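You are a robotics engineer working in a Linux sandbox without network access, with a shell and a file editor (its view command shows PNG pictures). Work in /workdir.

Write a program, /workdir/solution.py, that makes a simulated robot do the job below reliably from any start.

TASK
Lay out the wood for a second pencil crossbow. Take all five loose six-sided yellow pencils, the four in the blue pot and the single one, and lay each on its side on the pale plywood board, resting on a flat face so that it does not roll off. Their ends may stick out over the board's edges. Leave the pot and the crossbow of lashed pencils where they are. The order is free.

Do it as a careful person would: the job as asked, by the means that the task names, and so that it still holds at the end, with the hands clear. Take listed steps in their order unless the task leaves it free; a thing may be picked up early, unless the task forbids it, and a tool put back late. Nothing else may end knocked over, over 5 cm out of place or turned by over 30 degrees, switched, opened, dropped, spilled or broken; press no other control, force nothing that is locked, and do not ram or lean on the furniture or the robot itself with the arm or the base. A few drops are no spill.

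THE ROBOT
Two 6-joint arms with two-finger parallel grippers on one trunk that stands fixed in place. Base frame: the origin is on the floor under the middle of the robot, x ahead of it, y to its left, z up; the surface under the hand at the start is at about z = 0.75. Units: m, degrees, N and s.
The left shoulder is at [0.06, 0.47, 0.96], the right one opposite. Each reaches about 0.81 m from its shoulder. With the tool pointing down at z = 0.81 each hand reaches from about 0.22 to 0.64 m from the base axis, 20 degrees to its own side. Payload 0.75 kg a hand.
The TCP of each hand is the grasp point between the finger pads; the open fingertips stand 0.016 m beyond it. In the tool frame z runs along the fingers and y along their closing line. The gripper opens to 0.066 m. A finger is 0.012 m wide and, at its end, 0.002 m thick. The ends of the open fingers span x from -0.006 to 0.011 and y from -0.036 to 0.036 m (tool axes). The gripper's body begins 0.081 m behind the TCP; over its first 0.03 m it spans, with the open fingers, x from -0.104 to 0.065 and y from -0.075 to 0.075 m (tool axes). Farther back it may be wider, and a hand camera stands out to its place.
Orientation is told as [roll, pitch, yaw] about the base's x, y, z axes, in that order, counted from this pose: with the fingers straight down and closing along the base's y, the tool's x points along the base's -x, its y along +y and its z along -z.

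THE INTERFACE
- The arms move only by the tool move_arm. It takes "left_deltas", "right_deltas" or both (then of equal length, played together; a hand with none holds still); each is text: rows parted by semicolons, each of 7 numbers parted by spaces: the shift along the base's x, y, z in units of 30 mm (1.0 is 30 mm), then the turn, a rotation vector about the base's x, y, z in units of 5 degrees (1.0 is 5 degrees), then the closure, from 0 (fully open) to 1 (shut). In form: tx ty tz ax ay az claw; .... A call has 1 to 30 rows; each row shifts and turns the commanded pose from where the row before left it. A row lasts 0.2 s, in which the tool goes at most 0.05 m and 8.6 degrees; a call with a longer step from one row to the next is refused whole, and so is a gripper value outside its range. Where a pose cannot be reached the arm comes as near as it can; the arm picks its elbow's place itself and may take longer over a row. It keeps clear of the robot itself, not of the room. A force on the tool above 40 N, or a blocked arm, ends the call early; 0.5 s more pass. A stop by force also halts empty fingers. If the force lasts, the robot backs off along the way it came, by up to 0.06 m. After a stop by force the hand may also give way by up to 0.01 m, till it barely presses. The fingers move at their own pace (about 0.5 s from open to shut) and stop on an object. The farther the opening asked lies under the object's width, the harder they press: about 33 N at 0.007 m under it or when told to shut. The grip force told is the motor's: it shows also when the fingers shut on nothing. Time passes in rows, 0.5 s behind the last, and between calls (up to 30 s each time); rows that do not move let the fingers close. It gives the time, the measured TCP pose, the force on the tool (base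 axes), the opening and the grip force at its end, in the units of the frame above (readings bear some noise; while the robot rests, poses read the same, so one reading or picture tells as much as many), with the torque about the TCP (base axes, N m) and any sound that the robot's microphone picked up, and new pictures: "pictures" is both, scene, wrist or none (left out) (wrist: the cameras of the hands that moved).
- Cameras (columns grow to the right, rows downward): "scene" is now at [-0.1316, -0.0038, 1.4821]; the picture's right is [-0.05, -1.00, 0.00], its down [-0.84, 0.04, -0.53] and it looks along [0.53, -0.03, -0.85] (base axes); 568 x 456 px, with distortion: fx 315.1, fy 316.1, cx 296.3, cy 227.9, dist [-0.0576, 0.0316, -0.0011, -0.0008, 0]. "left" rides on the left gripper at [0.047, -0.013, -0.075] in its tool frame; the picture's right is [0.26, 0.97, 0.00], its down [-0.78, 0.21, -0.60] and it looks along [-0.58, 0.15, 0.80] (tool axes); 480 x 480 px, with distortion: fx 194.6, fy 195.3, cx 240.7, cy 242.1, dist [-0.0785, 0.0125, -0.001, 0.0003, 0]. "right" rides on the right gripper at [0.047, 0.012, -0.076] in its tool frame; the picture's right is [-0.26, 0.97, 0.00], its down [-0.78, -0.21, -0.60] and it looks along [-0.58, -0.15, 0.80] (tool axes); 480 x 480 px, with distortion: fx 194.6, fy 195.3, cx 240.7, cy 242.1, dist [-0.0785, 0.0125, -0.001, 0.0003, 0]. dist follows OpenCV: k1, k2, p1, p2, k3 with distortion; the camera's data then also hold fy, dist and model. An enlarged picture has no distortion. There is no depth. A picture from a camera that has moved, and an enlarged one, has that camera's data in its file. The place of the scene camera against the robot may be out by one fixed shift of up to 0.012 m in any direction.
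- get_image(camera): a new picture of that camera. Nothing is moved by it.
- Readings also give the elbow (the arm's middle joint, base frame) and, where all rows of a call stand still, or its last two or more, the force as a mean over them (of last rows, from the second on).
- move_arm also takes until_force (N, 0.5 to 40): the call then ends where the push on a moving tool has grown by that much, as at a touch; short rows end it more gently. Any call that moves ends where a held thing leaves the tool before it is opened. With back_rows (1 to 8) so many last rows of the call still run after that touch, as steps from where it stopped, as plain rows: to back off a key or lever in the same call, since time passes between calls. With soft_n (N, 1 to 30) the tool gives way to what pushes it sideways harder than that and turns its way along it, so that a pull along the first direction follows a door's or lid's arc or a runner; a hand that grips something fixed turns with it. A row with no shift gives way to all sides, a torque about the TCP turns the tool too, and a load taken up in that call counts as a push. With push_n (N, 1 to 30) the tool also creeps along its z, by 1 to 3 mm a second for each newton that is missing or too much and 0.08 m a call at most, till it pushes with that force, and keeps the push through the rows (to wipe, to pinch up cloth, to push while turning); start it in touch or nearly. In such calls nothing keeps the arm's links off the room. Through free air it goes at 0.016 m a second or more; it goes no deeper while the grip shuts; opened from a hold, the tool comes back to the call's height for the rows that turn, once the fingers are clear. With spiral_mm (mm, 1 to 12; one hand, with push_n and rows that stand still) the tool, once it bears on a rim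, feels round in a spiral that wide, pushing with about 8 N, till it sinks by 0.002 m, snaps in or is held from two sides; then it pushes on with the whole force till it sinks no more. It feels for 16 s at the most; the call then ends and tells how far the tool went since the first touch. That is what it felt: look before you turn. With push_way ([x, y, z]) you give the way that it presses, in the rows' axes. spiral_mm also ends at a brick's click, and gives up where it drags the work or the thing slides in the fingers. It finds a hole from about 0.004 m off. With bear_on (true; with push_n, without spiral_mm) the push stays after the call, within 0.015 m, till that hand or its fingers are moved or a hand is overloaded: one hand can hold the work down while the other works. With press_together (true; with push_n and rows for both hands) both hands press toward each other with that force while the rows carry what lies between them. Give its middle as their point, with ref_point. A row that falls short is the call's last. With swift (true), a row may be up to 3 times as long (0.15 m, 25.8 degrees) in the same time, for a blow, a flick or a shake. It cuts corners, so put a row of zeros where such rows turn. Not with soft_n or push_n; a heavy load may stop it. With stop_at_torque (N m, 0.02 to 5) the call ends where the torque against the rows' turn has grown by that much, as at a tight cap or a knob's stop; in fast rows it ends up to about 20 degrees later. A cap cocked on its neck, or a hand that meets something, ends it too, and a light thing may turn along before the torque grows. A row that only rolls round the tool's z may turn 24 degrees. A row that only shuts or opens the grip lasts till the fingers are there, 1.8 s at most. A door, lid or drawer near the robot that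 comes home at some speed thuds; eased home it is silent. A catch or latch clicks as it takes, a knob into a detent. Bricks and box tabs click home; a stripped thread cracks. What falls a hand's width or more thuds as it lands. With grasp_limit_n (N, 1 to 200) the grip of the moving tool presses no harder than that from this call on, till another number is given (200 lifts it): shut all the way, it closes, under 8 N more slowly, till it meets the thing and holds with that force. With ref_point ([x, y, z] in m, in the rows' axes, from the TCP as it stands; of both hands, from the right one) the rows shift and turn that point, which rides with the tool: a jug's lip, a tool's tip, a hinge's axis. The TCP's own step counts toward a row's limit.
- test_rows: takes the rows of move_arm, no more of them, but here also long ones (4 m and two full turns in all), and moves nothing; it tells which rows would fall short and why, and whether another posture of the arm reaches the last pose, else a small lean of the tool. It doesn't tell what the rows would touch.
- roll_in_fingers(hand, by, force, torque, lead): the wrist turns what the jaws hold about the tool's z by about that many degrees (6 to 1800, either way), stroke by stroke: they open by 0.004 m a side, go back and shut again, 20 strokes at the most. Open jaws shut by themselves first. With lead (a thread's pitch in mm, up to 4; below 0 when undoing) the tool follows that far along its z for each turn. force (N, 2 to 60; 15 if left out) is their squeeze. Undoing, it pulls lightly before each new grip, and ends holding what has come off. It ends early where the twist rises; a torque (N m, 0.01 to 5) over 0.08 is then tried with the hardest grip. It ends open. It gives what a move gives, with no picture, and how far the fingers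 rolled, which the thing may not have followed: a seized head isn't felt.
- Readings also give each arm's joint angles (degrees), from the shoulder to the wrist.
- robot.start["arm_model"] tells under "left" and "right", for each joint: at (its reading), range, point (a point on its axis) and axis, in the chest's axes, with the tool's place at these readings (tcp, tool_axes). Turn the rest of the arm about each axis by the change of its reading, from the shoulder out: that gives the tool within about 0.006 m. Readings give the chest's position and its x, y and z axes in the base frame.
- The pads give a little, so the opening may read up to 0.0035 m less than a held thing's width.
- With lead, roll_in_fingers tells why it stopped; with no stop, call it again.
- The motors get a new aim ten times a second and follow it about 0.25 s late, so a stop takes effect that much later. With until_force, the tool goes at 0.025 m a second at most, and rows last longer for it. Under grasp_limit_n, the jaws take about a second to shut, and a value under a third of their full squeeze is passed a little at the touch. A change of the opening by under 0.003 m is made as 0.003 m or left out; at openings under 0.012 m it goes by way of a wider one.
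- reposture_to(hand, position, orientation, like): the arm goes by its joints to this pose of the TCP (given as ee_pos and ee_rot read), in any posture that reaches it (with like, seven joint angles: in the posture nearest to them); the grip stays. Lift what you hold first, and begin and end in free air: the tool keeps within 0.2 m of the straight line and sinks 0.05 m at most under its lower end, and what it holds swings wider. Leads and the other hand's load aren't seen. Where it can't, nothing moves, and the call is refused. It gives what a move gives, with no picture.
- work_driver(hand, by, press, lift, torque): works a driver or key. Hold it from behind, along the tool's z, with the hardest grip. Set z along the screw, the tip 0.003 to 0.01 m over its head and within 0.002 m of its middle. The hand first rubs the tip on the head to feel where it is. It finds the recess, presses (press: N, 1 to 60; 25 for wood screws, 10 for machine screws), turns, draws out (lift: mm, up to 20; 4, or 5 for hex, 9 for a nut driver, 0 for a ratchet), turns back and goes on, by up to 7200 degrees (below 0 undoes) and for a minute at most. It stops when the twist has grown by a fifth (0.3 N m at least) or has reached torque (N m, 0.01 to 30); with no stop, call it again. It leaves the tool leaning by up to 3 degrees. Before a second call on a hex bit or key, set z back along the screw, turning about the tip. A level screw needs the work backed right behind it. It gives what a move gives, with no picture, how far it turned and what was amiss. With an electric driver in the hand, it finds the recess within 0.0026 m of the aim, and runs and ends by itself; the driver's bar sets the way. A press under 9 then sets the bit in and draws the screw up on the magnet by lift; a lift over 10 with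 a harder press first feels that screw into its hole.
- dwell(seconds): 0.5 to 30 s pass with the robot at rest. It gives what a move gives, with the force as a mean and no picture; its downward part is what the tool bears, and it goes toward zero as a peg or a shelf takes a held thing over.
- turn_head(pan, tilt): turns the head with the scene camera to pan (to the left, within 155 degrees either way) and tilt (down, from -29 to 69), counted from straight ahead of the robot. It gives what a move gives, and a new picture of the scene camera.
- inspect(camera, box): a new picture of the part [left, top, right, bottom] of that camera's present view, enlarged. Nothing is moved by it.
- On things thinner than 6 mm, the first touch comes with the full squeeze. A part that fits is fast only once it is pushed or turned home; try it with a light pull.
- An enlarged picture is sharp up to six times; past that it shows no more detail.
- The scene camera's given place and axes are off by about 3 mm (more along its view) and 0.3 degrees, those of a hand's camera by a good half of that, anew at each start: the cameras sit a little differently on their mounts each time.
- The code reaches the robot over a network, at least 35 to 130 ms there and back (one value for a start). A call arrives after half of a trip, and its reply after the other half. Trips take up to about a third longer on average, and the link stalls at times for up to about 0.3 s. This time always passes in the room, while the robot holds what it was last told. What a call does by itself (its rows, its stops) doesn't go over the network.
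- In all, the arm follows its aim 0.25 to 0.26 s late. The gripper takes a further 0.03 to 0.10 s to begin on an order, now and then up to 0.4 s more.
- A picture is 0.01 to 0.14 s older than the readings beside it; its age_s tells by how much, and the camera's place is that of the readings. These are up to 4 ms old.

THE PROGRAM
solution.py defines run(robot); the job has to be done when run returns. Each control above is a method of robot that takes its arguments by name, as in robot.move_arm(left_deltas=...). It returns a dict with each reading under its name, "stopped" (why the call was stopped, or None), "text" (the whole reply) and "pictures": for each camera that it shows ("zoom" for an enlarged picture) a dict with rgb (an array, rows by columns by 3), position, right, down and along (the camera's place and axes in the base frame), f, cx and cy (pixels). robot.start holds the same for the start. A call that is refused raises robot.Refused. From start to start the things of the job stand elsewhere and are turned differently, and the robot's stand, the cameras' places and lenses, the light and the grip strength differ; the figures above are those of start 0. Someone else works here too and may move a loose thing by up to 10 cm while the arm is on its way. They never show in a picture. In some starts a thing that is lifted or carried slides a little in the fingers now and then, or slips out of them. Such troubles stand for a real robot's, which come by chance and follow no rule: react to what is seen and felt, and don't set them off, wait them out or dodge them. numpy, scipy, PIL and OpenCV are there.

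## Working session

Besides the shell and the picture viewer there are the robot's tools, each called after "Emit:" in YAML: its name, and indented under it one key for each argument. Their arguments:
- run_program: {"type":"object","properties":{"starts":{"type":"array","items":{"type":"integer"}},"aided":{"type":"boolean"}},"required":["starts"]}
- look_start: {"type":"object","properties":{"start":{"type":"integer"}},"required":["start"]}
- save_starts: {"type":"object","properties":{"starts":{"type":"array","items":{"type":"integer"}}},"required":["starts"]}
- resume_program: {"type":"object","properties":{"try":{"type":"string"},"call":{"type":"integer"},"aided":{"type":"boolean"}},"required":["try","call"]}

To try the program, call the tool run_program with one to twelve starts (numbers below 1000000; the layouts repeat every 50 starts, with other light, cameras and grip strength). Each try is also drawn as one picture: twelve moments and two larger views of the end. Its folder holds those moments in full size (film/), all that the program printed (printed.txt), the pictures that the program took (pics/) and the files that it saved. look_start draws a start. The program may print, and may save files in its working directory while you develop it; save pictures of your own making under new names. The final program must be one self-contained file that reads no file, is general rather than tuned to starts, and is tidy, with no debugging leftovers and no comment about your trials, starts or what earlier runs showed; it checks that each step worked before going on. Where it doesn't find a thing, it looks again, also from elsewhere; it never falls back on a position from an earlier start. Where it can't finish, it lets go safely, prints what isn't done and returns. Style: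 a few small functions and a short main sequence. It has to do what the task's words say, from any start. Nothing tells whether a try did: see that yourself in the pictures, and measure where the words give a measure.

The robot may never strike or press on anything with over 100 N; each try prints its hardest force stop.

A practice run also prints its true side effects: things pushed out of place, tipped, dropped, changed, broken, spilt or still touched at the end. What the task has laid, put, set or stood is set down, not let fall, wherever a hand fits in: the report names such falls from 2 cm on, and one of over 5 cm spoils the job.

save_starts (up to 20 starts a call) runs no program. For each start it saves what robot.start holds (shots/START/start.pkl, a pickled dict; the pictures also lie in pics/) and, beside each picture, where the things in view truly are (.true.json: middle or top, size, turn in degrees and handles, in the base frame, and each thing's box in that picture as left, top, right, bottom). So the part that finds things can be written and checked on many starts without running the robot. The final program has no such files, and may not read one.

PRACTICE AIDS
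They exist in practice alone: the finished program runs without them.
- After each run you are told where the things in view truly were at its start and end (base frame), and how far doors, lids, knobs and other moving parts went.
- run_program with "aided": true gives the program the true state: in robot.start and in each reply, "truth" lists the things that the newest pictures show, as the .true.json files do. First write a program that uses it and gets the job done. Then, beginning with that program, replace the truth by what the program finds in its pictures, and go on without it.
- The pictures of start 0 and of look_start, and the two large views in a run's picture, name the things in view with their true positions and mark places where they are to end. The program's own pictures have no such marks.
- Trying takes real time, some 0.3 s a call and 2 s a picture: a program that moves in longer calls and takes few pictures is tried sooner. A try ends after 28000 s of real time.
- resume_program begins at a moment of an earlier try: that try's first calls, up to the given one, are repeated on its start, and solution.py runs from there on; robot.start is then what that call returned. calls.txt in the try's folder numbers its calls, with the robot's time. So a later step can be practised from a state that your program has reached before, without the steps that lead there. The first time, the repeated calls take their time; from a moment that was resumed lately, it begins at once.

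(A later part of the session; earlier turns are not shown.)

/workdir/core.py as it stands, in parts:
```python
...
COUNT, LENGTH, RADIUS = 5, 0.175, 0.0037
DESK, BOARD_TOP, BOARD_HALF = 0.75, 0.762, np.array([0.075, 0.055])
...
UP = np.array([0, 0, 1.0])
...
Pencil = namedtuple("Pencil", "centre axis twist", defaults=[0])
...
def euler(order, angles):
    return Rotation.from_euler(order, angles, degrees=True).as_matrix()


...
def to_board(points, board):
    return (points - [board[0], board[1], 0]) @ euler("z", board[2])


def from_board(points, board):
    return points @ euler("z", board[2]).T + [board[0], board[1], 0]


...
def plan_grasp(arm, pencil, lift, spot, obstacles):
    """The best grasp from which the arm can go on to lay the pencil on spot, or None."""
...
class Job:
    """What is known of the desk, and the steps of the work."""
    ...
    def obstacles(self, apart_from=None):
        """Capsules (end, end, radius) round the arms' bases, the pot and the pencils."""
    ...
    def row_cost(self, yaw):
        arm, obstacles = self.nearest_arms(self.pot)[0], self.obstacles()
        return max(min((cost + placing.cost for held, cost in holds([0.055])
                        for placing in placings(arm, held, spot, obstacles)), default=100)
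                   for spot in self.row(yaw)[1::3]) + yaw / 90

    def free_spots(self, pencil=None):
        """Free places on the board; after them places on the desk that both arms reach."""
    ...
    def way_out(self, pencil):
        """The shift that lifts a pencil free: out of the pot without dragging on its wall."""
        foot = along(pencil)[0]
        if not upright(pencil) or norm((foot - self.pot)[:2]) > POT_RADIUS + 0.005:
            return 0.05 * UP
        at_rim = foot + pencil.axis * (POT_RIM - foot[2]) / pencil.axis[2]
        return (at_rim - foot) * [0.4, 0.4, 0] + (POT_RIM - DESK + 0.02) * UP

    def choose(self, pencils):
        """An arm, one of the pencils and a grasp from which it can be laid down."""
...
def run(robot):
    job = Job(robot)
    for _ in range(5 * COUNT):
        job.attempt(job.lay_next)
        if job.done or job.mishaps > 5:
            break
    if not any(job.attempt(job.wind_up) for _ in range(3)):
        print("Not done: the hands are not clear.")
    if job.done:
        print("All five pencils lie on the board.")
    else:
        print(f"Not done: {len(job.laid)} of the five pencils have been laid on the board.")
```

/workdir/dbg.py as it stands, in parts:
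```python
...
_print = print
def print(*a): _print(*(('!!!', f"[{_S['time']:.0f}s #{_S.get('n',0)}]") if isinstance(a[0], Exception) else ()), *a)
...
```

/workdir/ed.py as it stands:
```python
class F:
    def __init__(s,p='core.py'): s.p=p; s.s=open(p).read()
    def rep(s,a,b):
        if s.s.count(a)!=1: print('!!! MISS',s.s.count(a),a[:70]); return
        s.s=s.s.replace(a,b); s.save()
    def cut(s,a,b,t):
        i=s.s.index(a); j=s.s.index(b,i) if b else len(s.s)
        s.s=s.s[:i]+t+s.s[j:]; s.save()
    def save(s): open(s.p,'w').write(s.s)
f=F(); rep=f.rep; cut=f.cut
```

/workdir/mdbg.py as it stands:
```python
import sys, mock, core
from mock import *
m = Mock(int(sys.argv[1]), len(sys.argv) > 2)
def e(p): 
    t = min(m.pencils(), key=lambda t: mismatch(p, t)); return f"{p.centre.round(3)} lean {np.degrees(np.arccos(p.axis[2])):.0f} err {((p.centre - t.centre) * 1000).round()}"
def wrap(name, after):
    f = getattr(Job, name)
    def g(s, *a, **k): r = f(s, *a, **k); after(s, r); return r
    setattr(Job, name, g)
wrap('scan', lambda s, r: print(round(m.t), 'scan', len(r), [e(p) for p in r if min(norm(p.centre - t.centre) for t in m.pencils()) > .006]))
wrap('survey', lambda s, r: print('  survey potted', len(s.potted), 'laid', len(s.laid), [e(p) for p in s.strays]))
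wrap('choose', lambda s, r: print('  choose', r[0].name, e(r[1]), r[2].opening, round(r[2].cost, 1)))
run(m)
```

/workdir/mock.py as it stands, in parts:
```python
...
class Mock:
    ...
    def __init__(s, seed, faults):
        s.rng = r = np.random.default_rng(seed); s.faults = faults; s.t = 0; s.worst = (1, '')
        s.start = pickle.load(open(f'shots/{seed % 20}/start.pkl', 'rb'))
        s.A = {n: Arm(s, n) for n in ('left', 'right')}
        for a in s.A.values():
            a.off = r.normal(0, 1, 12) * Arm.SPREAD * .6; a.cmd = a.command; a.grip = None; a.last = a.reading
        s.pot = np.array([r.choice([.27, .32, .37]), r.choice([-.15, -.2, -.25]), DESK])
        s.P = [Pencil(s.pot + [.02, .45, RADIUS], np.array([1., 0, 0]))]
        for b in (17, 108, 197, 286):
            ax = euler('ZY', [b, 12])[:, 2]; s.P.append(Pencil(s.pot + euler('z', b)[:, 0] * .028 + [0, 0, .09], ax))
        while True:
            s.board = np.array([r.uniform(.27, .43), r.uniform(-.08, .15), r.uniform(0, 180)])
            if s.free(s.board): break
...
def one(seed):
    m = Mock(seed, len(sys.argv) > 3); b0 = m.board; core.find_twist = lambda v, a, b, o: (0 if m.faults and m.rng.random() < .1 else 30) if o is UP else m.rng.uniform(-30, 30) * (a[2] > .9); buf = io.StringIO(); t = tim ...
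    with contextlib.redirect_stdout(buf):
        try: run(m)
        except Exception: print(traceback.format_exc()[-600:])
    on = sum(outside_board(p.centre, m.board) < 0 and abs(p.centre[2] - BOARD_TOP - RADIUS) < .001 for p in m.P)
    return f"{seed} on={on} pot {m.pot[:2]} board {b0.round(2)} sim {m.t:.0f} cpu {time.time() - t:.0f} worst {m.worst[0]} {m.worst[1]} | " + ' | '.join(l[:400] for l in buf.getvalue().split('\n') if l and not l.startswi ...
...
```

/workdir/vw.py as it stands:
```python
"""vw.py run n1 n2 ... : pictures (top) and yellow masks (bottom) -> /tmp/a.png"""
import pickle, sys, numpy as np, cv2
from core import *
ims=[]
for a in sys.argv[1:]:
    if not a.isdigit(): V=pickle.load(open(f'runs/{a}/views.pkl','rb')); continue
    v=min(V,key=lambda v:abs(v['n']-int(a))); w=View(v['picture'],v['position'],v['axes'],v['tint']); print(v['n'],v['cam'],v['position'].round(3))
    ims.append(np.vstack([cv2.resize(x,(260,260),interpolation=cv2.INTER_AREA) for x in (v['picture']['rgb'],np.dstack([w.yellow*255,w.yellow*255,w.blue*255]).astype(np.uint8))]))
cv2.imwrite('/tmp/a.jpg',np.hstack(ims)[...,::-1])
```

```bash
cd /workdir && python3 - <<'E'
from ed import *
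m=F('mock.py')
m.rep(" core.find_twist = lambda v, a, b, o: (0 if m.faults and m.rng.random() < .1 else 30) if o is UP else m.rng.uniform(-30, 30) * (a[2] > .9);","")
m.rep("        s.start = pickle","        core.find_twist = lambda v, a, b, o: (0 if faults and r.random() < .1 else 30) if o is UP else r.uniform(-30, 30) * (a[2] > .9)\n        s.start = pickle")
E
(timeout 550 python3 mdbg.py 10 f > /tmp/m10.txt 2>&1 &) ; timeout 550 python3 mdbg.py 6 f > /tmp/m6.txt 2>&1; timeout 400 python3 mdbg.py 11 f > /tmp/m11.txt 2>&1; for i in 6 10 11; do echo == $i; grep -v "scan [0-9] \[\]" /tmp/m$i.txt | tail -17 | cut -c1-200; done
```

```text
== 6
  choose right [ 0.347 -0.48   0.754] lean 90 err [ 6. 20.  0.] 0.024 3.5
the pencil is not in front of the fingers
  survey potted 0 laid 4 ['[ 0.347 -0.435  0.766] lean 90 err [ 6. 66. 12.]']
MOCK board moved 964
964 scan 1 ['[ 0.346 -0.48   0.754] lean 90 err [ 5. 20.  0.]']
  choose right [ 0.346 -0.48   0.754] lean 90 err [ 5. 20.  0.] 0.024 3.5
MOCK board moved 976
the pencil is not in front of the fingers
  survey potted 0 laid 4 ['[ 0.347 -0.435  0.766] lean 90 err [ 6. 66. 12.]']
1021 scan 1 ['[ 0.346 -0.48   0.754] lean 90 err [ 5. 20.  0.]']
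  choose right [ 0.346 -0.48   0.754] lean 90 err [ 5. 20.  0.] 0.024 4.0
the right arm stopped: MOCK slip
  survey potted 0 laid 4 []
1123 scan 1 ['[ 0.365 -0.504  0.754] lean 90 err [-10.   9.   0.]']
  choose right [ 0.365 -0.504  0.754] lean 90 err [-10.   9.   0.] 0.024 5.2
the pencil has come to rest on an edge
Not done: 4 of the five pencils have been laid on the board.
== 10
  survey potted 0 laid 2 ['[0.319 0.031 0.766] lean 90 err [-1.  0. -0.]', '[0.359 0.03  0.766] lean 90 err [-6. 20. -7.]']
  survey potted 0 laid 3 ['[0.319 0.031 0.766] lean 90 err [-1.  0. -0.]', '[0.359 0.03  0.766] lean 90 err [-6. 20. -7.]']
526 scan 5 ['[0.348 0.025 0.768] lean 88 err [ 13. -17.   2.]', '[0.352 0.038 0.771] lean 93 err [-13.  27.  -2.]']
  choose left [0.32  0.03  0.766] lean 90 err [ 0. -1.  0.] 0.014 8.3
  survey potted 0 laid 4 ['[0.359 0.03  0.766] lean 90 err [-6. 20. -7.]']
MOCK board moved 594
598 scan 2 ['[0.369 0.002 0.776] lean 87 err [-39.  43.   3.]', '[0.365 0.018 0.766] lean 90 err [-21.  21.   0.]']
  choose left [0.369 0.002 0.776] lean 87 err [-39.  43.   3.] 0.024 2.9
the pencil is not in front of the fingers
  survey potted 0 laid 4 ['[ 0.399 -0.024  0.766] lean 90 err [-9. 17. -7.]']
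651 scan 5 ['[ 0.395 -0.024  0.771] lean 92 err [-13.  17.  -1.]', '[ 0.405 -0.022  0.76 ] lean 94 err [ 19. -20.  -6.]']
  choose right [ 0.395 -0.024  0.771] lean 92 err [-13.  17.  -1.] 0.024 6.9
  survey potted 0 laid 4 ['[ 0.399 -0.024  0.766] lean 90 err [-9. 17. -7.]']
720 scan 5 ['[ 0.394 -0.023  0.772] lean 87 err [-14.  18.  -1.]', '[ 0.333 -0.058  0.766] lean 90 err [ 15. -17.   0.]', '[ 0.408 -0.026  0.762] lean 85 err [ 22. -24.  -4.]']
  choose right [ 0.394 -0.023  0.772] lean 87 err [-14.  18.  -1.] 0.024 4.7
  survey potted 0 laid 5 []
All five pencils lie on the board.
== 11
  choose left [0.386 0.006 0.766] lean 90 err [0. 0. 0.] 0.014 8.4
  survey potted 2 laid 2 ['[0.294 0.119 0.766] lean 90 err [-7. -1. 12.]']
635 scan 2 ['[0.349 0.032 0.766] lean 90 err [-37.  27.   0.]']
  choose left [0.302 0.12  0.754] lean 90 err [1. 1. 0.] 0.024 2.2
  survey potted 2 laid 3 []
  choose right [ 0.378 -0.227  0.84 ] lean 12 err [-0. -0.  0.] 0.024 2.3
MOCK board moved 699
MOCK board moved 721
the board has been moved
  survey potted 1 laid 3 []
  survey potted 1 laid 4 []
  choose right [ 0.343 -0.208  0.84 ] lean 13 err [-0.  0.  0.] 0.024 2.0
MOCK board moved 800
the board has been moved
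  survey potted 0 laid 4 []
  survey potted 0 laid 5 []
All five pencils lie on the board.
```

```bash
cd /workdir && cat > inj.py <<'E'


# ======== slip injection (development only)
class _Slip:
    def __init__(s, r):
        s.r = r; s.start = r.start; s.Refused = r.Refused; s.w = dict(left=1, right=1)
        s.rng = np.random.default_rng(int(r.start['pictures']['scene']['rgb'].sum())); s.left = s.rng.integers(1, 130); s.n = 0
    def __getattr__(s, n): return getattr(s.r, n)
    def move_arm(s, pictures, **k):
        (key, rows), = k.items(); rows = rows.split(';'); a = key[:-7]
        if .002 < s.w[a] < .0095 and float(rows[0].split()[-1]) > .99 and len(rows) > 1 and s.n < 3:
            if s.left <= len(rows):
                x = s.r.move_arm(**{key: ';'.join(rows[:s.left] + ['0 0 0 0 0 0 .82'] * 2 + ['0 0 0 0 0 0 1'])}, pictures='none')
                _print('!!! INJECTED at', x[a + '_ee_pos'], x[a + '_opening']); s.left = s.rng.integers(1, 200); s.n += 1; s.w[a] = x[a + '_opening']
                return dict(x, stopped='slipped')
            s.left -= len(rows)
        x = s.r.move_arm(pictures=pictures, **k); s.w[a] = x[a + '_opening']; return x
_run2 = run
def run(robot): _run2(_Slip(robot))
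E
sed -i 's/for _ in range(5 \* COUNT):\n        job/&/' core.py; python3 - <<'E'
from ed import *
rep('''range(5 * COUNT):
        job''','''range(7 * COUNT):
        job''')
E
cat core.py dbg.py inj.py > solution.py; python3 -c "import solution"
```

```text
(no output)
```

Emit:
run_program:
  starts: [102,153,204,257,310,416]
  aided: true

```text
start 102: the program ran to its end; ended at 935 s after 371 calls; force stops 0; side effects: none; picture: runs/014_start102/film.png
truly, at the start (base frame, m): yellow pencil middle [0.328, -0.227, 0.84], turned -90.0 degrees; plywood board middle [0.31, 0.022, 0.756], turned 54.0 degrees; yellow pencil middle [0.347, -0.192, 0.84], turned -90.0 degrees; yellow pencil middle [0.311, -0.173, 0.84], turned -90.0 degrees; yellow pencil middle [0.293, -0.208, 0.84], turned -90.0 degrees; yellow pencil middle [0.34, 0.25, 0.754], turned -90.0 degrees; pencil pot middle [0.32, -0.2, 0.8], turned -90.0 degrees; knotted rubber band middle [0.524, -0.294, 0.751]; knotted rubber band middle [0.517, -0.355, 0.751]; white plastic dart middle [0.613, -0.32, 0.751], turned -90.0 degrees; pen barrel middle [0.649, -0.318, 0.754], turned 93.0 degrees; lamp head middle [0.728, -0.306, 1.219], turned to 0.0 degrees (shut -50.0, open 25.0); rubber band middle [0.705, -0.158, 0.751]; rubber band middle [0.509, 0.109, 0.751]; rubber band middle [0.72, -0.158, 0.752]; rubber band middle [0.736, -0.172, 0.752]
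truly, at the end (base frame, m): yellow pencil middle [0.341, -0.003, 0.766], turned 145.0 degrees; plywood board middle [0.309, 0.023, 0.756], turned 54.0 degrees; yellow pencil middle [0.322, 0.014, 0.765], turned -36.0 degrees; yellow pencil middle [0.308, 0.027, 0.766], turned -35.0 degrees; yellow pencil middle [0.292, 0.035, 0.765], turned -37.0 degrees; yellow pencil middle [0.277, 0.045, 0.766], turned -36.0 degrees; pencil pot middle [0.32, -0.2, 0.8], turned -90.0 degrees; knotted rubber band middle [0.517, -0.355, 0.751]; pencil crossbow middle [0.318, -0.765, 0.76], turned -90.0 degrees; spare plastic dart middle [0.518, 0.333, 0.756], turned -88.0 degrees; spare plastic dart middle [0.533, 0.333, 0.756], turned -89.0 degrees; red dart tray middle [0.54, 0.33, 0.758], turned -90.0 degrees; knotted rubber band middle [0.524, -0.294, 0.751]; spare plastic dart middle [0.548, 0.324, 0.756], turned -90.0 degrees; clothes peg lever middle [0.564, -0.628, 0.759], turned to -0.0 degrees (shut 0.0, open 19.0); spare plastic dart middle [0.562, 0.331, 0.756], turned -91.0 degrees
truly, parts that move: lamp head turns from -50 (shut) to 25 (open) degrees: 0 at the start, 0 to 0 on the way, 0 at the end; clothes peg lever turns from 0 (shut) to 19 (open) degrees: -0 at the start, -0 to -0 on the way, -0 at the end; red target paddle turns from 0 (shut) to 92 (open) degrees: -0 at the start, -0 to -0 on the way, -0 at the end; clothes peg lever turns from 0 (shut) to 19 (open) degrees: -0 at the start, -0 to -0 on the way, -0 at the end; clothes peg lever turns from 0 (shut) to 19 (open) degrees: -0 at the start, -0 to -0 on the way, -0 at the end; blue target paddle turns from 0 (shut) to 92 (open) degrees: -0 at the start, -0 to -0 on the way, -0 at the end
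!!! INJECTED at [0.3319, -0.2577, 1.0416] 0.0
!!! [297s #105] the right arm stopped: slipped
!!! INJECTED at [0.2902, -0.0356, 0.7861] 0.0
!!! [475s #172] the right arm stopped: slipped
!!! INJECTED at [0.3163, -0.0477, 0.7884] 0.0
!!! [716s #273] the right arm stopped: slipped
!!! [798s #313] the pencil has come to rest on an edge
All five pencils lie on the board.
real 813 sim 935.4

start 153: the program ran to its end; ended at 770 s after 325 calls; force stops 0; side effects: none; picture: runs/014_start153/film.png
truly, at the start (base frame, m): yellow pencil middle [0.278, -0.227, 0.84], turned -90.0 degrees; plywood board middle [0.343, -0.012, 0.756], turned -59.0 degrees; yellow pencil middle [0.297, -0.192, 0.84], turned -90.0 degrees; yellow pencil middle [0.261, -0.173, 0.84], turned -90.0 degrees; yellow pencil middle [0.243, -0.208, 0.84], turned -90.0 degrees; yellow pencil middle [0.29, 0.25, 0.754], turned -90.0 degrees; rubber band middle [0.459, 0.109, 0.751]; lamp head middle [0.678, -0.306, 1.219], turned to 0.0 degrees (shut -50.0, open 25.0); knotted rubber band middle [0.467, -0.355, 0.751]; knotted rubber band middle [0.474, -0.294, 0.751]; pencil pot middle [0.27, -0.2, 0.8], turned -90.0 degrees; white plastic dart middle [0.563, -0.32, 0.751], turned -90.0 degrees; pen barrel middle [0.599, -0.318, 0.754], turned 93.0 degrees; spare plastic dart middle [0.468, 0.333, 0.756], turned -88.0 degrees; rubber band middle [0.632, 0.1, 0.751]; spare plastic dart middle [0.498, 0.324, 0.756], turned -90.0 degrees
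truly, at the end (base frame, m): yellow pencil middle [0.377, 0.007, 0.765], turned 31.0 degrees; plywood board middle [0.344, -0.011, 0.756], turned -59.0 degrees; yellow pencil middle [0.329, -0.019, 0.765], turned 31.0 degrees; yellow pencil middle [0.312, -0.032, 0.765], turned 31.0 degrees; yellow pencil middle [0.345, -0.009, 0.765], turned -149.0 degrees; yellow pencil middle [0.359, 0.001, 0.766], turned -149.0 degrees; knotted rubber band middle [0.467, -0.355, 0.751]; spare plastic dart middle [0.468, 0.333, 0.756], turned -88.0 degrees; spare plastic dart middle [0.483, 0.333, 0.756], turned -89.0 degrees; red dart tray middle [0.49, 0.33, 0.758], turned -90.0 degrees; pencil pot middle [0.27, -0.2, 0.8], turned -90.0 degrees; spare plastic dart middle [0.498, 0.324, 0.756], turned -90.0 degrees; spare plastic dart middle [0.512, 0.331, 0.756], turned -91.0 degrees; knotted rubber band middle [0.474, -0.294, 0.751]; pencil crossbow middle [0.268, -0.765, 0.76], turned -90.0 degrees; clothes peg lever middle [0.514, -0.628, 0.759], turned to -0.0 degrees (shut 0.0, open 19.0)
truly, parts that move: lamp head turns from -50 (shut) to 25 (open) degrees: 0 at the start, 0 to 0 on the way, 0 at the end; red target paddle turns from 0 (shut) to 92 (open) degrees: -0 at the start, -0 to -0 on the way, -0 at the end; clothes peg lever turns from 0 (shut) to 19 (open) degrees: -0 at the start, -0 to -0 on the way, -0 at the end; blue target paddle turns from 0 (shut) to 92 (open) degrees: -0 at the start, -0 to -0 on the way, -0 at the end; clothes peg lever turns from 0 (shut) to 19 (open) degrees: -0 at the start, -0 to -0 on the way, -0 at the end; clothes peg lever turns from 0 (shut) to 19 (open) degrees: -0 at the start, -0 to -0 on the way, -0 at the end
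!!! INJECTED at [0.3089, 0.1658, 0.8217] 0.0
!!! [207s #70] the left arm stopped: slipped
!!! INJECTED at [0.301, -0.1532, 1.0146] 0.0
!!! [419s #163] the right arm stopped: slipped
!!! INJECTED at [0.3764, -0.0593, 0.7868] 0.0057
!!! [478s #190] the right arm stopped: slipped
!!! [510s #206] the pencil has come to rest on an edge
All five pencils lie on the board.
real 692 sim 769.9

start 204: the program ran to its end; ended at 753 s after 302 calls; force stops 0; side effects: pencil was dropped, not set down; yellow pencil was let fall 22 cm into its place; picture: runs/014_start204/film.png
truly, at the start (base frame, m): yellow pencil middle [0.378, -0.227, 0.84], turned -90.0 degrees; plywood board middle [0.318, 0.128, 0.756], turned 143.0 degrees; yellow pencil middle [0.397, -0.192, 0.84], turned -90.0 degrees; yellow pencil middle [0.361, -0.173, 0.84], turned -90.0 degrees; yellow pencil middle [0.343, -0.208, 0.84], turned -90.0 degrees; yellow pencil middle [0.39, 0.25, 0.754], turned -90.0 degrees; pencil pot middle [0.37, -0.2, 0.8], turned -90.0 degrees; knotted rubber band middle [0.574, -0.294, 0.751]; knotted rubber band middle [0.567, -0.355, 0.751]; rubber band middle [0.559, 0.109, 0.751]; white plastic dart middle [0.663, -0.32, 0.751], turned -90.0 degrees; pen barrel middle [0.699, -0.318, 0.754], turned 93.0 degrees; spare plastic dart middle [0.568, 0.333, 0.756], turned -88.0 degrees; spare plastic dart middle [0.583, 0.333, 0.756], turned -89.0 degrees; spare plastic dart middle [0.598, 0.324, 0.756], turned -90.0 degrees; red dart tray middle [0.59, 0.33, 0.758], turned -90.0 degrees
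truly, at the end (base frame, m): yellow pencil middle [0.317, 0.13, 0.766], turned 143.0 degrees; plywood board middle [0.316, 0.13, 0.756], turned 144.0 degrees; yellow pencil middle [0.348, 0.109, 0.765], turned -36.0 degrees; yellow pencil middle [0.331, 0.12, 0.765], turned -37.0 degrees; yellow pencil middle [0.304, 0.14, 0.765], turned -37.0 degrees; yellow pencil middle [0.278, 0.153, 0.766], turned -44.0 degrees; pencil pot middle [0.368, -0.202, 0.8], turned -92.0 degrees; pencil crossbow middle [0.368, -0.765, 0.76], turned -90.0 degrees; knotted rubber band middle [0.567, -0.355, 0.751]; spare plastic dart middle [0.568, 0.333, 0.756], turned -88.0 degrees; spare plastic dart middle [0.583, 0.333, 0.756], turned -89.0 degrees; red dart tray middle [0.59, 0.33, 0.758], turned -90.0 degrees; spare plastic dart middle [0.598, 0.324, 0.756], turned -90.0 degrees
truly, parts that move: red target paddle turns from 0 (shut) to 92 (open) degrees: -0 at the start, -0 to -0 on the way, -0 at the end; blue target paddle turns from 0 (shut) to 92 (open) degrees: -0 at the start, -0 to -0 on the way, -0 at the end; lamp head turns from -50 (shut) to 25 (open) degrees: 0 at the start, 0 to 0 on the way, 0 at the end; clothes peg lever turns from 0 (shut) to 19 (open) degrees: -0 at the start, -0 to -0 on the way, -0 at the end; clothes peg lever turns from 0 (shut) to 19 (open) degrees: -0 at the start, -0 to -0 on the way, -0 at the end; clothes peg lever turns from 0 (shut) to 19 (open) degrees: -0 at the start, -0 to -0 on the way, -0 at the end
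!!! INJECTED at [0.2984, 0.0488, 1.0212] 0.0
!!! [288s #103] the right arm stopped: slipped
!!! INJECTED at [0.3773, -0.2547, 0.9811] 0.0
!!! [345s #124] the right arm stopped: slipped
!!! [433s #159] the board has been moved
!!! INJECTED at [0.4118, -0.1656, 1.0761] 0.0
!!! [510s #196] the right arm stopped: slipped
All five pencils lie on the board.
real 661 sim 753.2

start 257: the program ran to its end; ended at 618 s after 226 calls; force stops 0; side effects: pencil was dropped, not set down; pencil was dropped, not set down; yellow pencil was let fall 23 cm into its place; yellow pencil was let fall 7 cm into its place; picture: runs/014_start257/film.png
truly, at the start (base frame, m): yellow pencil middle [0.379, -0.277, 0.84], turned -90.0 degrees; plywood board middle [0.42, 0.032, 0.756], turned -24.0 degrees; yellow pencil middle [0.397, -0.242, 0.84], turned -90.0 degrees; yellow pencil middle [0.361, -0.223, 0.84], turned -90.0 degrees; yellow pencil middle [0.343, -0.258, 0.84], turned -90.0 degrees; yellow pencil middle [0.39, 0.2, 0.754], turned -90.0 degrees; pencil pot middle [0.37, -0.25, 0.8], turned -90.0 degrees; rubber band middle [0.558, 0.059, 0.751]; knotted rubber band middle [0.574, -0.344, 0.751]; spare plastic dart middle [0.568, 0.283, 0.756], turned -88.0 degrees; knotted rubber band middle [0.567, -0.405, 0.751]; spare plastic dart middle [0.583, 0.283, 0.756], turned -89.0 degrees; red dart tray middle [0.59, 0.28, 0.758], turned -90.0 degrees; spare plastic dart middle [0.598, 0.274, 0.756], turned -90.0 degrees; spare plastic dart middle [0.612, 0.281, 0.756], turned -91.0 degrees; rubber band middle [0.732, 0.05, 0.751]
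truly, at the end (base frame, m): yellow pencil middle [0.437, 0.026, 0.765], turned 157.0 degrees; plywood board middle [0.42, 0.032, 0.756], turned -24.0 degrees; yellow pencil middle [0.398, -0.245, 0.84], turned -89.0 degrees; yellow pencil middle [0.388, -0.241, 0.833], turned -94.0 degrees; yellow pencil middle [0.388, -0.254, 0.83], turned -146.0 degrees; yellow pencil middle [0.454, 0.013, 0.766], turned -25.0 degrees; pencil pot middle [0.37, -0.25, 0.8], turned -90.0 degrees; knotted rubber band middle [0.567, -0.405, 0.751]; pencil crossbow middle [0.368, -0.815, 0.76], turned -90.0 degrees; spare plastic dart middle [0.568, 0.283, 0.756], turned -88.0 degrees
truly, parts that move: red target paddle turns from 0 (shut) to 92 (open) degrees: -0 at the start, -0 to -0 on the way, -0 at the end; blue target paddle turns from 0 (shut) to 92 (open) degrees: -0 at the start, -0 to -0 on the way, -0 at the end; lamp head turns from -50 (shut) to 25 (open) degrees: 0 at the start, 0 to 0 on the way, 0 at the end; clothes peg lever turns from 0 (shut) to 19 (open) degrees: -0 at the start, -0 to -0 on the way, -0 at the end; clothes peg lever turns from 0 (shut) to 19 (open) degrees: -0 at the start, -0 to -0 on the way, -0 at the end; clothes peg lever turns from 0 (shut) to 19 (open) degrees: -0 at the start, -0 to -0 on the way, -0 at the end; clothes peg lever turns from 0 (shut) to 19 (open) degrees: -0 at the start, -0 to -0 on the way, -0 at the end
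!!! INJECTED at [0.3262, -0.2791, 0.9763] 0.0
!!! [287s #99] the right arm stopped: slipped
!!! INJECTED at [0.3255, -0.2296, 1.1221] 0.0
!!! [423s #155] the right arm stopped: slipped
!!! [452s #168] no pencil can be reached
!!! [490s #181] no pencil can be reached
!!! [521s #193] no pencil can be reached
!!! [559s #206] no pencil can be reached
!!! [610s #222] the pencil is not in front of the fingers
Not done: 2 of the five pencils have been laid on the board.
real 557 sim 618.0

start 310: the program ran to its end; ended at 457 s after 189 calls; force stops 0; side effects: pencil is still touched; picture: runs/014_start310/film.png
truly, at the start (base frame, m): yellow pencil middle [0.279, -0.277, 0.84], turned -90.0 degrees; plywood board middle [0.329, -0.06, 0.756], turned 121.0 degrees; yellow pencil middle [0.297, -0.242, 0.84], turned -90.0 degrees; yellow pencil middle [0.261, -0.223, 0.84], turned -90.0 degrees; yellow pencil middle [0.243, -0.258, 0.84], turned -90.0 degrees; yellow pencil middle [0.29, 0.2, 0.754], turned -90.0 degrees; pencil pot middle [0.27, -0.25, 0.8], turned -90.0 degrees; rubber band middle [0.458, 0.059, 0.751]; knotted rubber band middle [0.467, -0.405, 0.751]; knotted rubber band middle [0.474, -0.344, 0.751]; white plastic dart middle [0.563, -0.37, 0.751], turned -90.0 degrees; pen barrel middle [0.599, -0.368, 0.754], turned 93.0 degrees; spare plastic dart middle [0.468, 0.283, 0.756], turned -88.0 degrees; rubber band middle [0.632, 0.05, 0.751]; spare plastic dart middle [0.498, 0.274, 0.756], turned -90.0 degrees; spare plastic dart middle [0.483, 0.283, 0.756], turned -89.0 degrees
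truly, at the end (base frame, m): yellow pencil middle [0.329, -0.123, 0.766], turned 17.0 degrees; plywood board middle [0.333, -0.057, 0.756], turned 124.0 degrees; yellow pencil middle [0.345, -0.05, 0.765], turned 33.0 degrees; yellow pencil middle [0.261, -0.467, 1.026], turned 114.0 degrees; yellow pencil middle [0.243, -0.259, 0.84], turned -89.0 degrees; yellow pencil middle [0.366, -0.036, 0.766], turned 33.0 degrees; pencil pot middle [0.27, -0.25, 0.8], turned -90.0 degrees; knotted rubber band middle [0.467, -0.405, 0.751]; knotted rubber band middle [0.474, -0.344, 0.751]; spare plastic dart middle [0.468, 0.283, 0.756], turned -88.0 degrees; spare plastic dart middle [0.483, 0.283, 0.756], turned -89.0 degrees; red dart tray middle [0.49, 0.28, 0.758], turned -90.0 degrees; spare plastic dart middle [0.498, 0.274, 0.756], turned -90.0 degrees; white plastic dart middle [0.563, -0.37, 0.751], turned -90.0 degrees; lamp head middle [0.678, -0.356, 1.219], turned to 0.0 degrees (shut -50.0, open 25.0); red target paddle middle [0.609, 0.325, 0.807], turned to -0.0 degrees (shut 0.0, open 92.0)
truly, parts that move: red target paddle turns from 0 (shut) to 92 (open) degrees: -0 at the start, -0 to -0 on the way, -0 at the end; lamp head turns from -50 (shut) to 25 (open) degrees: 0 at the start, 0 to 0 on the way, 0 at the end; blue target paddle turns from 0 (shut) to 92 (open) degrees: -0 at the start, -0 to -0 on the way, -0 at the end; clothes peg lever turns from 0 (shut) to 19 (open) degrees: -0 at the start, -0 to -0 on the way, -0 at the end; lamp arm turns from -25 (shut) to 35 (open) degrees: 0 at the start, 0 to 0 on the way, 0 at the end
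!!! INJECTED at [0.342, -0.2701, 1.0534] 0.0
!!! [274s #100] the right arm stopped: slipped
!!! INJECTED at [0.3332, -0.1239, 0.8096] 0.0
!!! [400s #155] the right arm stopped: slipped
!!! [443s #176] there is no place to lay the pencil
!!! [455s #183] there is no place to lay the pencil
!!! [455s #185] there is no place to lay the pencil
!!! [455s #187] there is no place to lay the pencil
!!! [455s #189] there is no place to lay the pencil
!!! [455s #189] there is no place to lay the pencil
!!! [455s #189] there is no place to lay the pencil
!!! [455s #189] there is no place to lay the pencil
Not done: 2 of the five pencils have been laid on the board.
real 411 sim 454.8

start 416: the program ran to its end; ended at 786 s after 299 calls; force stops 0; side effects: none; picture: runs/014_start416/film.png
truly, at the start (base frame, m): yellow pencil middle [0.328, -0.227, 0.84], turned -90.0 degrees; plywood board middle [0.3, 0.112, 0.756], turned -46.0 degrees; yellow pencil middle [0.347, -0.192, 0.84], turned -90.0 degrees; yellow pencil middle [0.311, -0.173, 0.84], turned -90.0 degrees; yellow pencil middle [0.293, -0.208, 0.84], turned -90.0 degrees; yellow pencil middle [0.34, 0.25, 0.754], turned -90.0 degrees; pencil pot middle [0.32, -0.2, 0.8], turned -90.0 degrees; knotted rubber band middle [0.524, -0.294, 0.751]; knotted rubber band middle [0.517, -0.355, 0.751]; white plastic dart middle [0.613, -0.32, 0.751], turned -90.0 degrees; pen barrel middle [0.649, -0.318, 0.754], turned 93.0 degrees; lamp head middle [0.728, -0.306, 1.219], turned to 0.0 degrees (shut -50.0, open 25.0); rubber band middle [0.509, 0.109, 0.751]; rubber band middle [0.705, -0.158, 0.751]; rubber band middle [0.72, -0.158, 0.752]
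truly, at the end (base frame, m): yellow pencil middle [0.285, 0.129, 0.765], turned -46.0 degrees; plywood board middle [0.3, 0.112, 0.756], turned -46.0 degrees; yellow pencil middle [0.324, 0.083, 0.765], turned -47.0 degrees; yellow pencil middle [0.302, 0.115, 0.765], turned 134.0 degrees; yellow pencil middle [0.312, 0.099, 0.765], turned -46.0 degrees; yellow pencil middle [0.272, 0.136, 0.766], turned -46.0 degrees; pencil pot middle [0.32, -0.2, 0.8], turned -90.0 degrees; knotted rubber band middle [0.517, -0.355, 0.751]; pencil crossbow middle [0.318, -0.765, 0.76], turned -90.0 degrees; spare plastic dart middle [0.518, 0.333, 0.756], turned -88.0 degrees; spare plastic dart middle [0.533, 0.333, 0.756], turned -89.0 degrees; red dart tray middle [0.54, 0.33, 0.758], turned -90.0 degrees; spare plastic dart middle [0.548, 0.324, 0.756], turned -90.0 degrees; clothes peg lever middle [0.564, -0.628, 0.759], turned to -0.0 degrees (shut 0.0, open 19.0); spare plastic dart middle [0.562, 0.331, 0.756], turned -91.0 degrees; clothes peg middle [0.572, -0.625, 0.759], turned -90.0 degrees
truly, parts that move: lamp head turns from -50 (shut) to 25 (open) degrees: 0 at the start, 0 to 0 on the way, 0 at the end; clothes peg lever turns from 0 (shut) to 19 (open) degrees: -0 at the start, -0 to -0 on the way, -0 at the end; red target paddle turns from 0 (shut) to 92 (open) degrees: -0 at the start, -0 to -0 on the way, -0 at the end; blue target paddle turns from 0 (shut) to 92 (open) degrees: -0 at the start, -0 to -0 on the way, -0 at the end; clothes peg lever turns from 0 (shut) to 19 (open) degrees: -0 at the start, -0 to -0 on the way, -0 at the end; clothes peg lever turns from 0 (shut) to 19 (open) degrees: -0 at the start, -0 to -0 on the way, -0 at the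 end
!!! INJECTED at [0.3049, -0.119, 1.0729] 0.0
!!! [302s #106] the left arm stopped: slipped
!!! INJECTED at [0.3246, -0.052, 0.8877] 0.0
!!! [562s #209] the right arm stopped: slipped
All five pencils lie on the board.
real 653 sim 785.5
```

```bash
cd /workdir; grep -E "survey|choose|!!!" runs/014_start204/log.txt | sed 's/board err.*potted/potted/; s/array//g' | cut -c1-200; echo; grep -E "survey|choose|!!!|twist" runs/014_start310/log.txt | sed 's/board err.*potted/potted/; s/array//g' | cut -c1-200 | sed -n 12,21p
```

```text
[164s #51] survey [  0.32    0.125 -36.415] [ 0.371 -0.203] potted 4 strays [([0.385, 0.244, 0.766])] laid []
[193s #61] choose left [0.395 0.248 0.754] q [ 33.  30. 108.  -0.  42.  34.] held [ 2.   0.  11.3] [-1.  0.  0.] cost 1.92 row 90 cpu 1.0
[251s #90] survey [  0.321   0.125 -36.415] [ 0.371 -0.203] potted 4 strays [] laid [(-38.0, -3.0, 90)]
[251s #90] choose right [ 0.345 -0.211  0.84 ] q [ 13.  23. 145. 113.  77.  -0.] held [-51.1   0.   23.7] [ 0.97  0.   -0.26] cost 2.45 row 90 cpu 1.0
!!! INJECTED at [0.2984, 0.0488, 1.0212] 0.0
!!! [288s #103] the right arm stopped: slipped
[321s #117] survey [  0.32    0.125 -36.465] [ 0.372 -0.204] potted 3 strays [([0.324, 0.134, 0.766])] laid [(-42.0, -3.0, 82)]
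[321s #117] choose right [ 0.38  -0.229  0.84 ] q [ 63.  16. 136. -98.  61. -18.] held [-51.1   0.   23.7] [ 0.97  0.   -0.26] cost 2.42 row 90 cpu 2.6
!!! INJECTED at [0.3773, -0.2547, 0.9811] 0.0
!!! [345s #124] the right arm stopped: slipped
[378s #138] survey [  0.32    0.125 -36.454] [ 0.375 -0.206] potted 4 strays [([0.324, 0.134, 0.766])] laid [(-42.0, -3.0, 82)]
[410s #148] choose left [0.324 0.134 0.766] q [ 52.  32. 101.  -0.  47. -82.] held [ 2.   0.  11.3] [1. 0. 0.] cost 0.68 row 90 cpu 0.5
!!! [433s #159] the board has been moved
[445s #166] survey [  0.316   0.129 -36.051] [ 0.375 -0.206] potted 4 strays [] laid [(-43.0, -3.0, 82)]
[490s #186] survey [  0.318   0.128 -36.104] [ 0.375 -0.206] potted 3 strays [] laid [(-44.0, -3.0, 82), (-16.0, 1.0, 90)]
[490s #186] choose right [ 0.386 -0.193  0.829] q [ 19.  28. 104.  63.  66.  82.] held [-51.1   0.   23.7] [ 0.97  0.   -0.26] cost 1.96 row 90 cpu 0.4
!!! INJECTED at [0.4118, -0.1656, 1.0761] 0.0
!!! [510s #196] the right arm stopped: slipped
[540s #209] survey [  0.318   0.128 -36.119] [ 0.375 -0.206] potted 3 strays [] laid [(-44.0, -4.0, 82), (-16.0, 1.0, 90)]
[540s #209] choose right [ 0.389 -0.195  0.831] q [19. 32. 97. 58. 75. 79.] held [-51.1   0.   23.7] [ 0.97  0.   -0.26] cost 1.88 row 90 cpu 0.5
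[603s #239] survey [  0.318   0.128 -36.102] [ 0.375 -0.207] potted 2 strays [] laid [(-44.0, -3.0, 82), (-16.0, 1.0, 90), (1.0, 1.0, 90)]
[603s #239] choose right [ 0.348 -0.188  0.84 ] q [ 18.  18. 132.  92.  64.  20.] held [-51.1   0.   23.7] [ 0.97  0.   -0.26] cost 2.33 row 90 cpu 0.3
[674s #269] survey [  0.318   0.128 -36.111] [ 0.374 -0.206] potted 1 strays [] laid [(-44.0, -3.0, 82), (-16.0, 1.0, 90), (1.0, 1.0, 90), (18.0, 1.0, 90)]
[674s #269] choose right [ 0.365 -0.187  0.83 ] q [ 26.  24. 104.  49.  68.  58.] held [-51.1   0.   23.7] [ 0.97  0.   -0.26] cost 1.73 row 90 cpu 0.1
[743s #299] survey [  0.318   0.128 -36.109] [ 0.373 -0.206] potted 0 strays [] laid [(-44.0, -3.0, 82), (-16.0, 1.0, 90), (1.0, 1.0, 90), (18.0, 1.0, 90), (38.0, 2.0, 91)]

[315s #122]    twist 28 w None None
[337s #131]    twist 29 w None None
[369s #143] survey [  0.332  -0.063 -58.34 ] [ 0.273 -0.255] potted 2 strays [([ 0.335, -0.127,  0.766])] laid [(2.0, 38.0, 0), (1.0, 13.0, 0)]
[386s #149] choose right [ 0.336 -0.126  0.766] q [ 51.  34.  97.   0.  49. -56.] held [ 2.   0.  11.3] [1. 0. 0.] cost 0.66 row 0 cpu 0.4
!!! INJECTED at [0.3332, -0.1239, 0.8096] 0.0
!!! [400s #155] the right arm stopped: slipped
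[428s #168] survey [  0.336  -0.06  -56.384] [ 0.273 -0.255] potted 2 strays [([ 0.331, -0.128,  0.766])] laid [(3.0, 38.0, 0), (2.0, 13.0, 0)]
[428s #168] choose right [ 0.263 -0.227  0.84 ] q [  26.   15.  117.   45.   78. -129.] held [49.6  0.  37. ] [-0.87  0.   -0.5 ] cost 8.4 row 0 cpu 0.2
[443s #176]    twist -17 w None None
!!! [443s #176] there is no place to lay the pencil
```

```bash
cd /workdir && sed -n '/#155/,$p' runs/014_start257/log.txt | sed 's/board err.*potted/potted/; s/array//g' | cut -c1-170 | head -40; python3 vw.py 014_start257 163 166 168 222 014_start204 159
```

```text
[423s #155] STOPPED slipped
[423s #155] TEXT heard: thud
!!! [423s #155] the right arm stopped: slipped
[452s #168] scan cpu 0.5 
   [ 0.396 -0.247  0.84 ] lean 12.7 err [-1.6 -2.   0.4] tilt 13 
   [ 0.381 -0.255  0.827] lean 34.3 err [-7.  -0.8 -2.7] tilt 32 
   [ 0.386 -0.244  0.832] lean 28.8 err [-2.  -3.5 -1.3] tilt 29
[452s #168] survey [  0.419   0.031 155.708] [ 0.366 -0.252] potted 3 strays [] laid [(-38.0, 3.0, 90), (-18.0, -2.0, 91)]
!!! [452s #168] no pencil can be reached
[490s #181] scan cpu 0.6 
   [ 0.391 -0.249  0.839] lean 16.8 err [-6.7 -4.3 -1.2] tilt 13 
   [ 0.386 -0.244  0.832] lean 27.7 err [-1.6 -2.9 -0.5] tilt 29 
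   [ 0.394 -0.248  0.832] lean 27.9 err [5.9 5.9 2.4] tilt 32
[490s #181] survey [  0.419   0.031 155.71 ] [ 0.366 -0.252] potted 3 strays [] laid [(-38.0, 3.0, 90), (-18.0, -2.0, 91)]
!!! [490s #181] no pencil can be reached
[521s #193] scan cpu 0.5 
   [ 0.392 -0.25   0.839] lean 16.3 err [-5.6 -4.7 -1. ] tilt 13 
   [ 0.38  -0.254  0.827] lean 34.9 err [-7.5 -0.5 -3.2] tilt 32 
   [ 0.385 -0.246  0.831] lean 29.1 err [-2.8 -4.9 -1.6] tilt 29
[521s #193] survey [  0.419   0.031 155.716] [ 0.366 -0.252] potted 3 strays [] laid [(-38.0, 3.0, 90), (-18.0, -2.0, 91)]
!!! [521s #193] no pencil can be reached
[559s #206] scan cpu 0.6 
   [ 0.396 -0.248  0.84 ] lean 13.1 err [-2.1 -3.3  0.2] tilt 13 
   [ 0.381 -0.251  0.829] lean 32.1 err [-6.9  3.5 -0.9] tilt 32 
   [ 0.38  -0.255  0.827] lean 35.2 err [-7.9 -1.5 -3.5] tilt 32
[559s #206] survey [  0.419   0.031 155.712] [ 0.366 -0.252] potted 3 strays [] laid [(-38.0, 3.0, 90), (-18.0, -2.0, 91)]
!!! [559s #206] no pencil can be reached
[598s #219] scan cpu 0.8 
   [ 0.403 -0.25   0.84 ] lean 13.5 err [ 4.5 -5.   0.1] tilt 13
[598s #219] survey [  0.419   0.031 155.711] [ 0.366 -0.252] potted 1 strays [([ 0.509, -0.277,  0.766]), ([ 0.427, -0.281,  0.766])] laid [(-38.0, 3.0, 90), (-18.0, -2.0
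[598s #219] choose right [ 0.403 -0.25   0.84 ] q [  7.  25. 113.  67.  75.  36.] held [-51.1   0.   23.7] [ 0.97  0.   -0.26] cost 1.53 row 90 cpu 0.1
!!! [610s #222] the pencil is not in front of the fingers
Not done: 2 of the five pencils have been laid on the board.
164 right [ 0.489 -0.432  1.035]
166 right [ 0.413 -0.197  1.138]
168 right [ 0.444 -0.354  1.114]
222 right [ 0.424 -0.332  0.993]
159 left [0.308 0.077 0.903]
```

View /tmp/a.jpg

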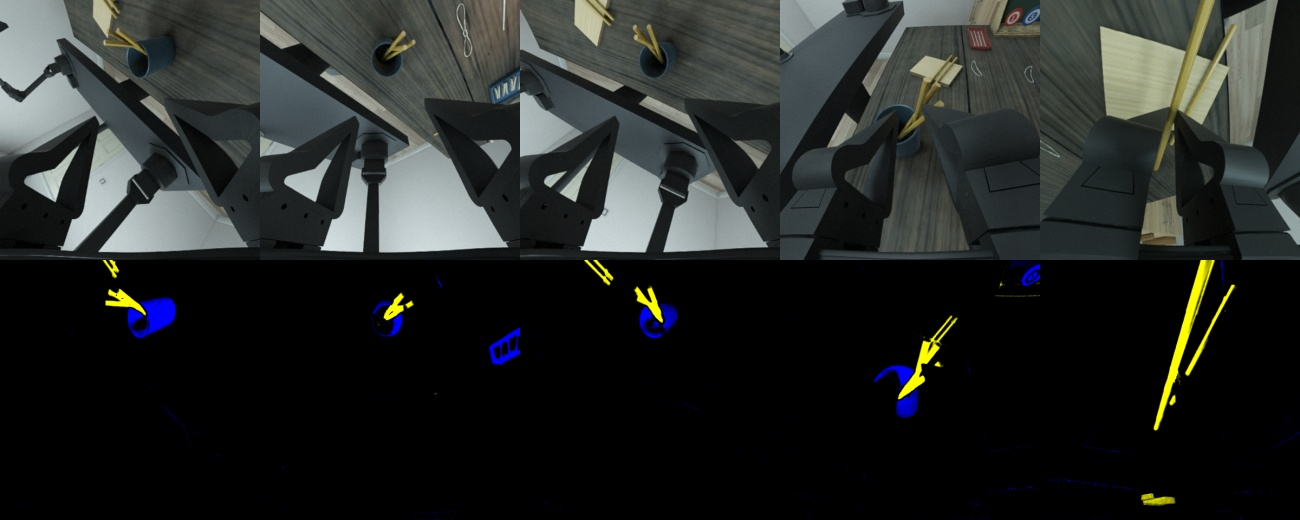

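```bash
cd /workdir && cat > x3.py <<'E'
import pickle, time
from core import *
np.set_printoptions(suppress=True,precision=3)
class R: start=pickle.load(open('shots/0/start.pkl','rb')); Refused=ValueError
j=Job(R); j.board=np.array([.336,-.06,-56.384]); j.pot=np.array([.273,-.255,.75]); j.row_turn=0; z=BOARD_TOP+RADIUS
ax=euler('z',j.board[2])[:,0]
j.laid=[Pencil(from_board(np.array([.002,y,z]),j.board),ax) for y in (.038,.013)]
j.strays=[Pencil(np.array([.331,-.128,z]),euler('z',107)[:,0])]
j.potted=[Pencil(np.array(c),euler('ZY',[b,12])[:,2]) for c,b in (([.263,-.227,.84],108),([.245,-.262,.84],197))]
p=j.potted[0]; arm=j.arms[1]
for s in list(j.free_spots(p))[:12]:
    g=plan_grasp(arm,p,j.way_out(p),s,j.obstacles(p)); print(to_board(s.centre,j.board)[:2],s.centre[:2],g and (round(g.cost,1),g.held.axis))
print([j.row_cost(y) for y in (0,90)])
t=time.time(); a,p,g=j.choose(j.potted); print(a.name,p.centre,g.cost,g.held,time.time()-t)
E
python3 x3.py
```

```text
[0. 0.] [ 0.336 -0.06 ] (np.float64(8.3), array([ 0.866,  0.   , -0.5  ]))
[-0.12   0.036] [0.3  0.06] (np.float64(5.6), array([1., 0., 0.]))
[-0.17  0.07] [0.3  0.12] (np.float64(17.6), array([1., 0., 0.]))
[-0.236  0.114] [0.3 0.2] None
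[-0.137  0.12 ] [0.36 0.12] (np.float64(5.5), array([ 0.866,  0.   , -0.5  ]))
[-0.203  0.164] [0.36 0.2 ] None
[np.float64(14.409909216334514), np.float64(16.151680093245)]
right [ 0.245 -0.262  0.84 ] 8.075487611534543 Pencil(centre=array([-0.046, -0.   ,  0.037]), axis=array([ 0.866,  0.   , -0.5  ]), twist=0) 0.30680012702941895
```

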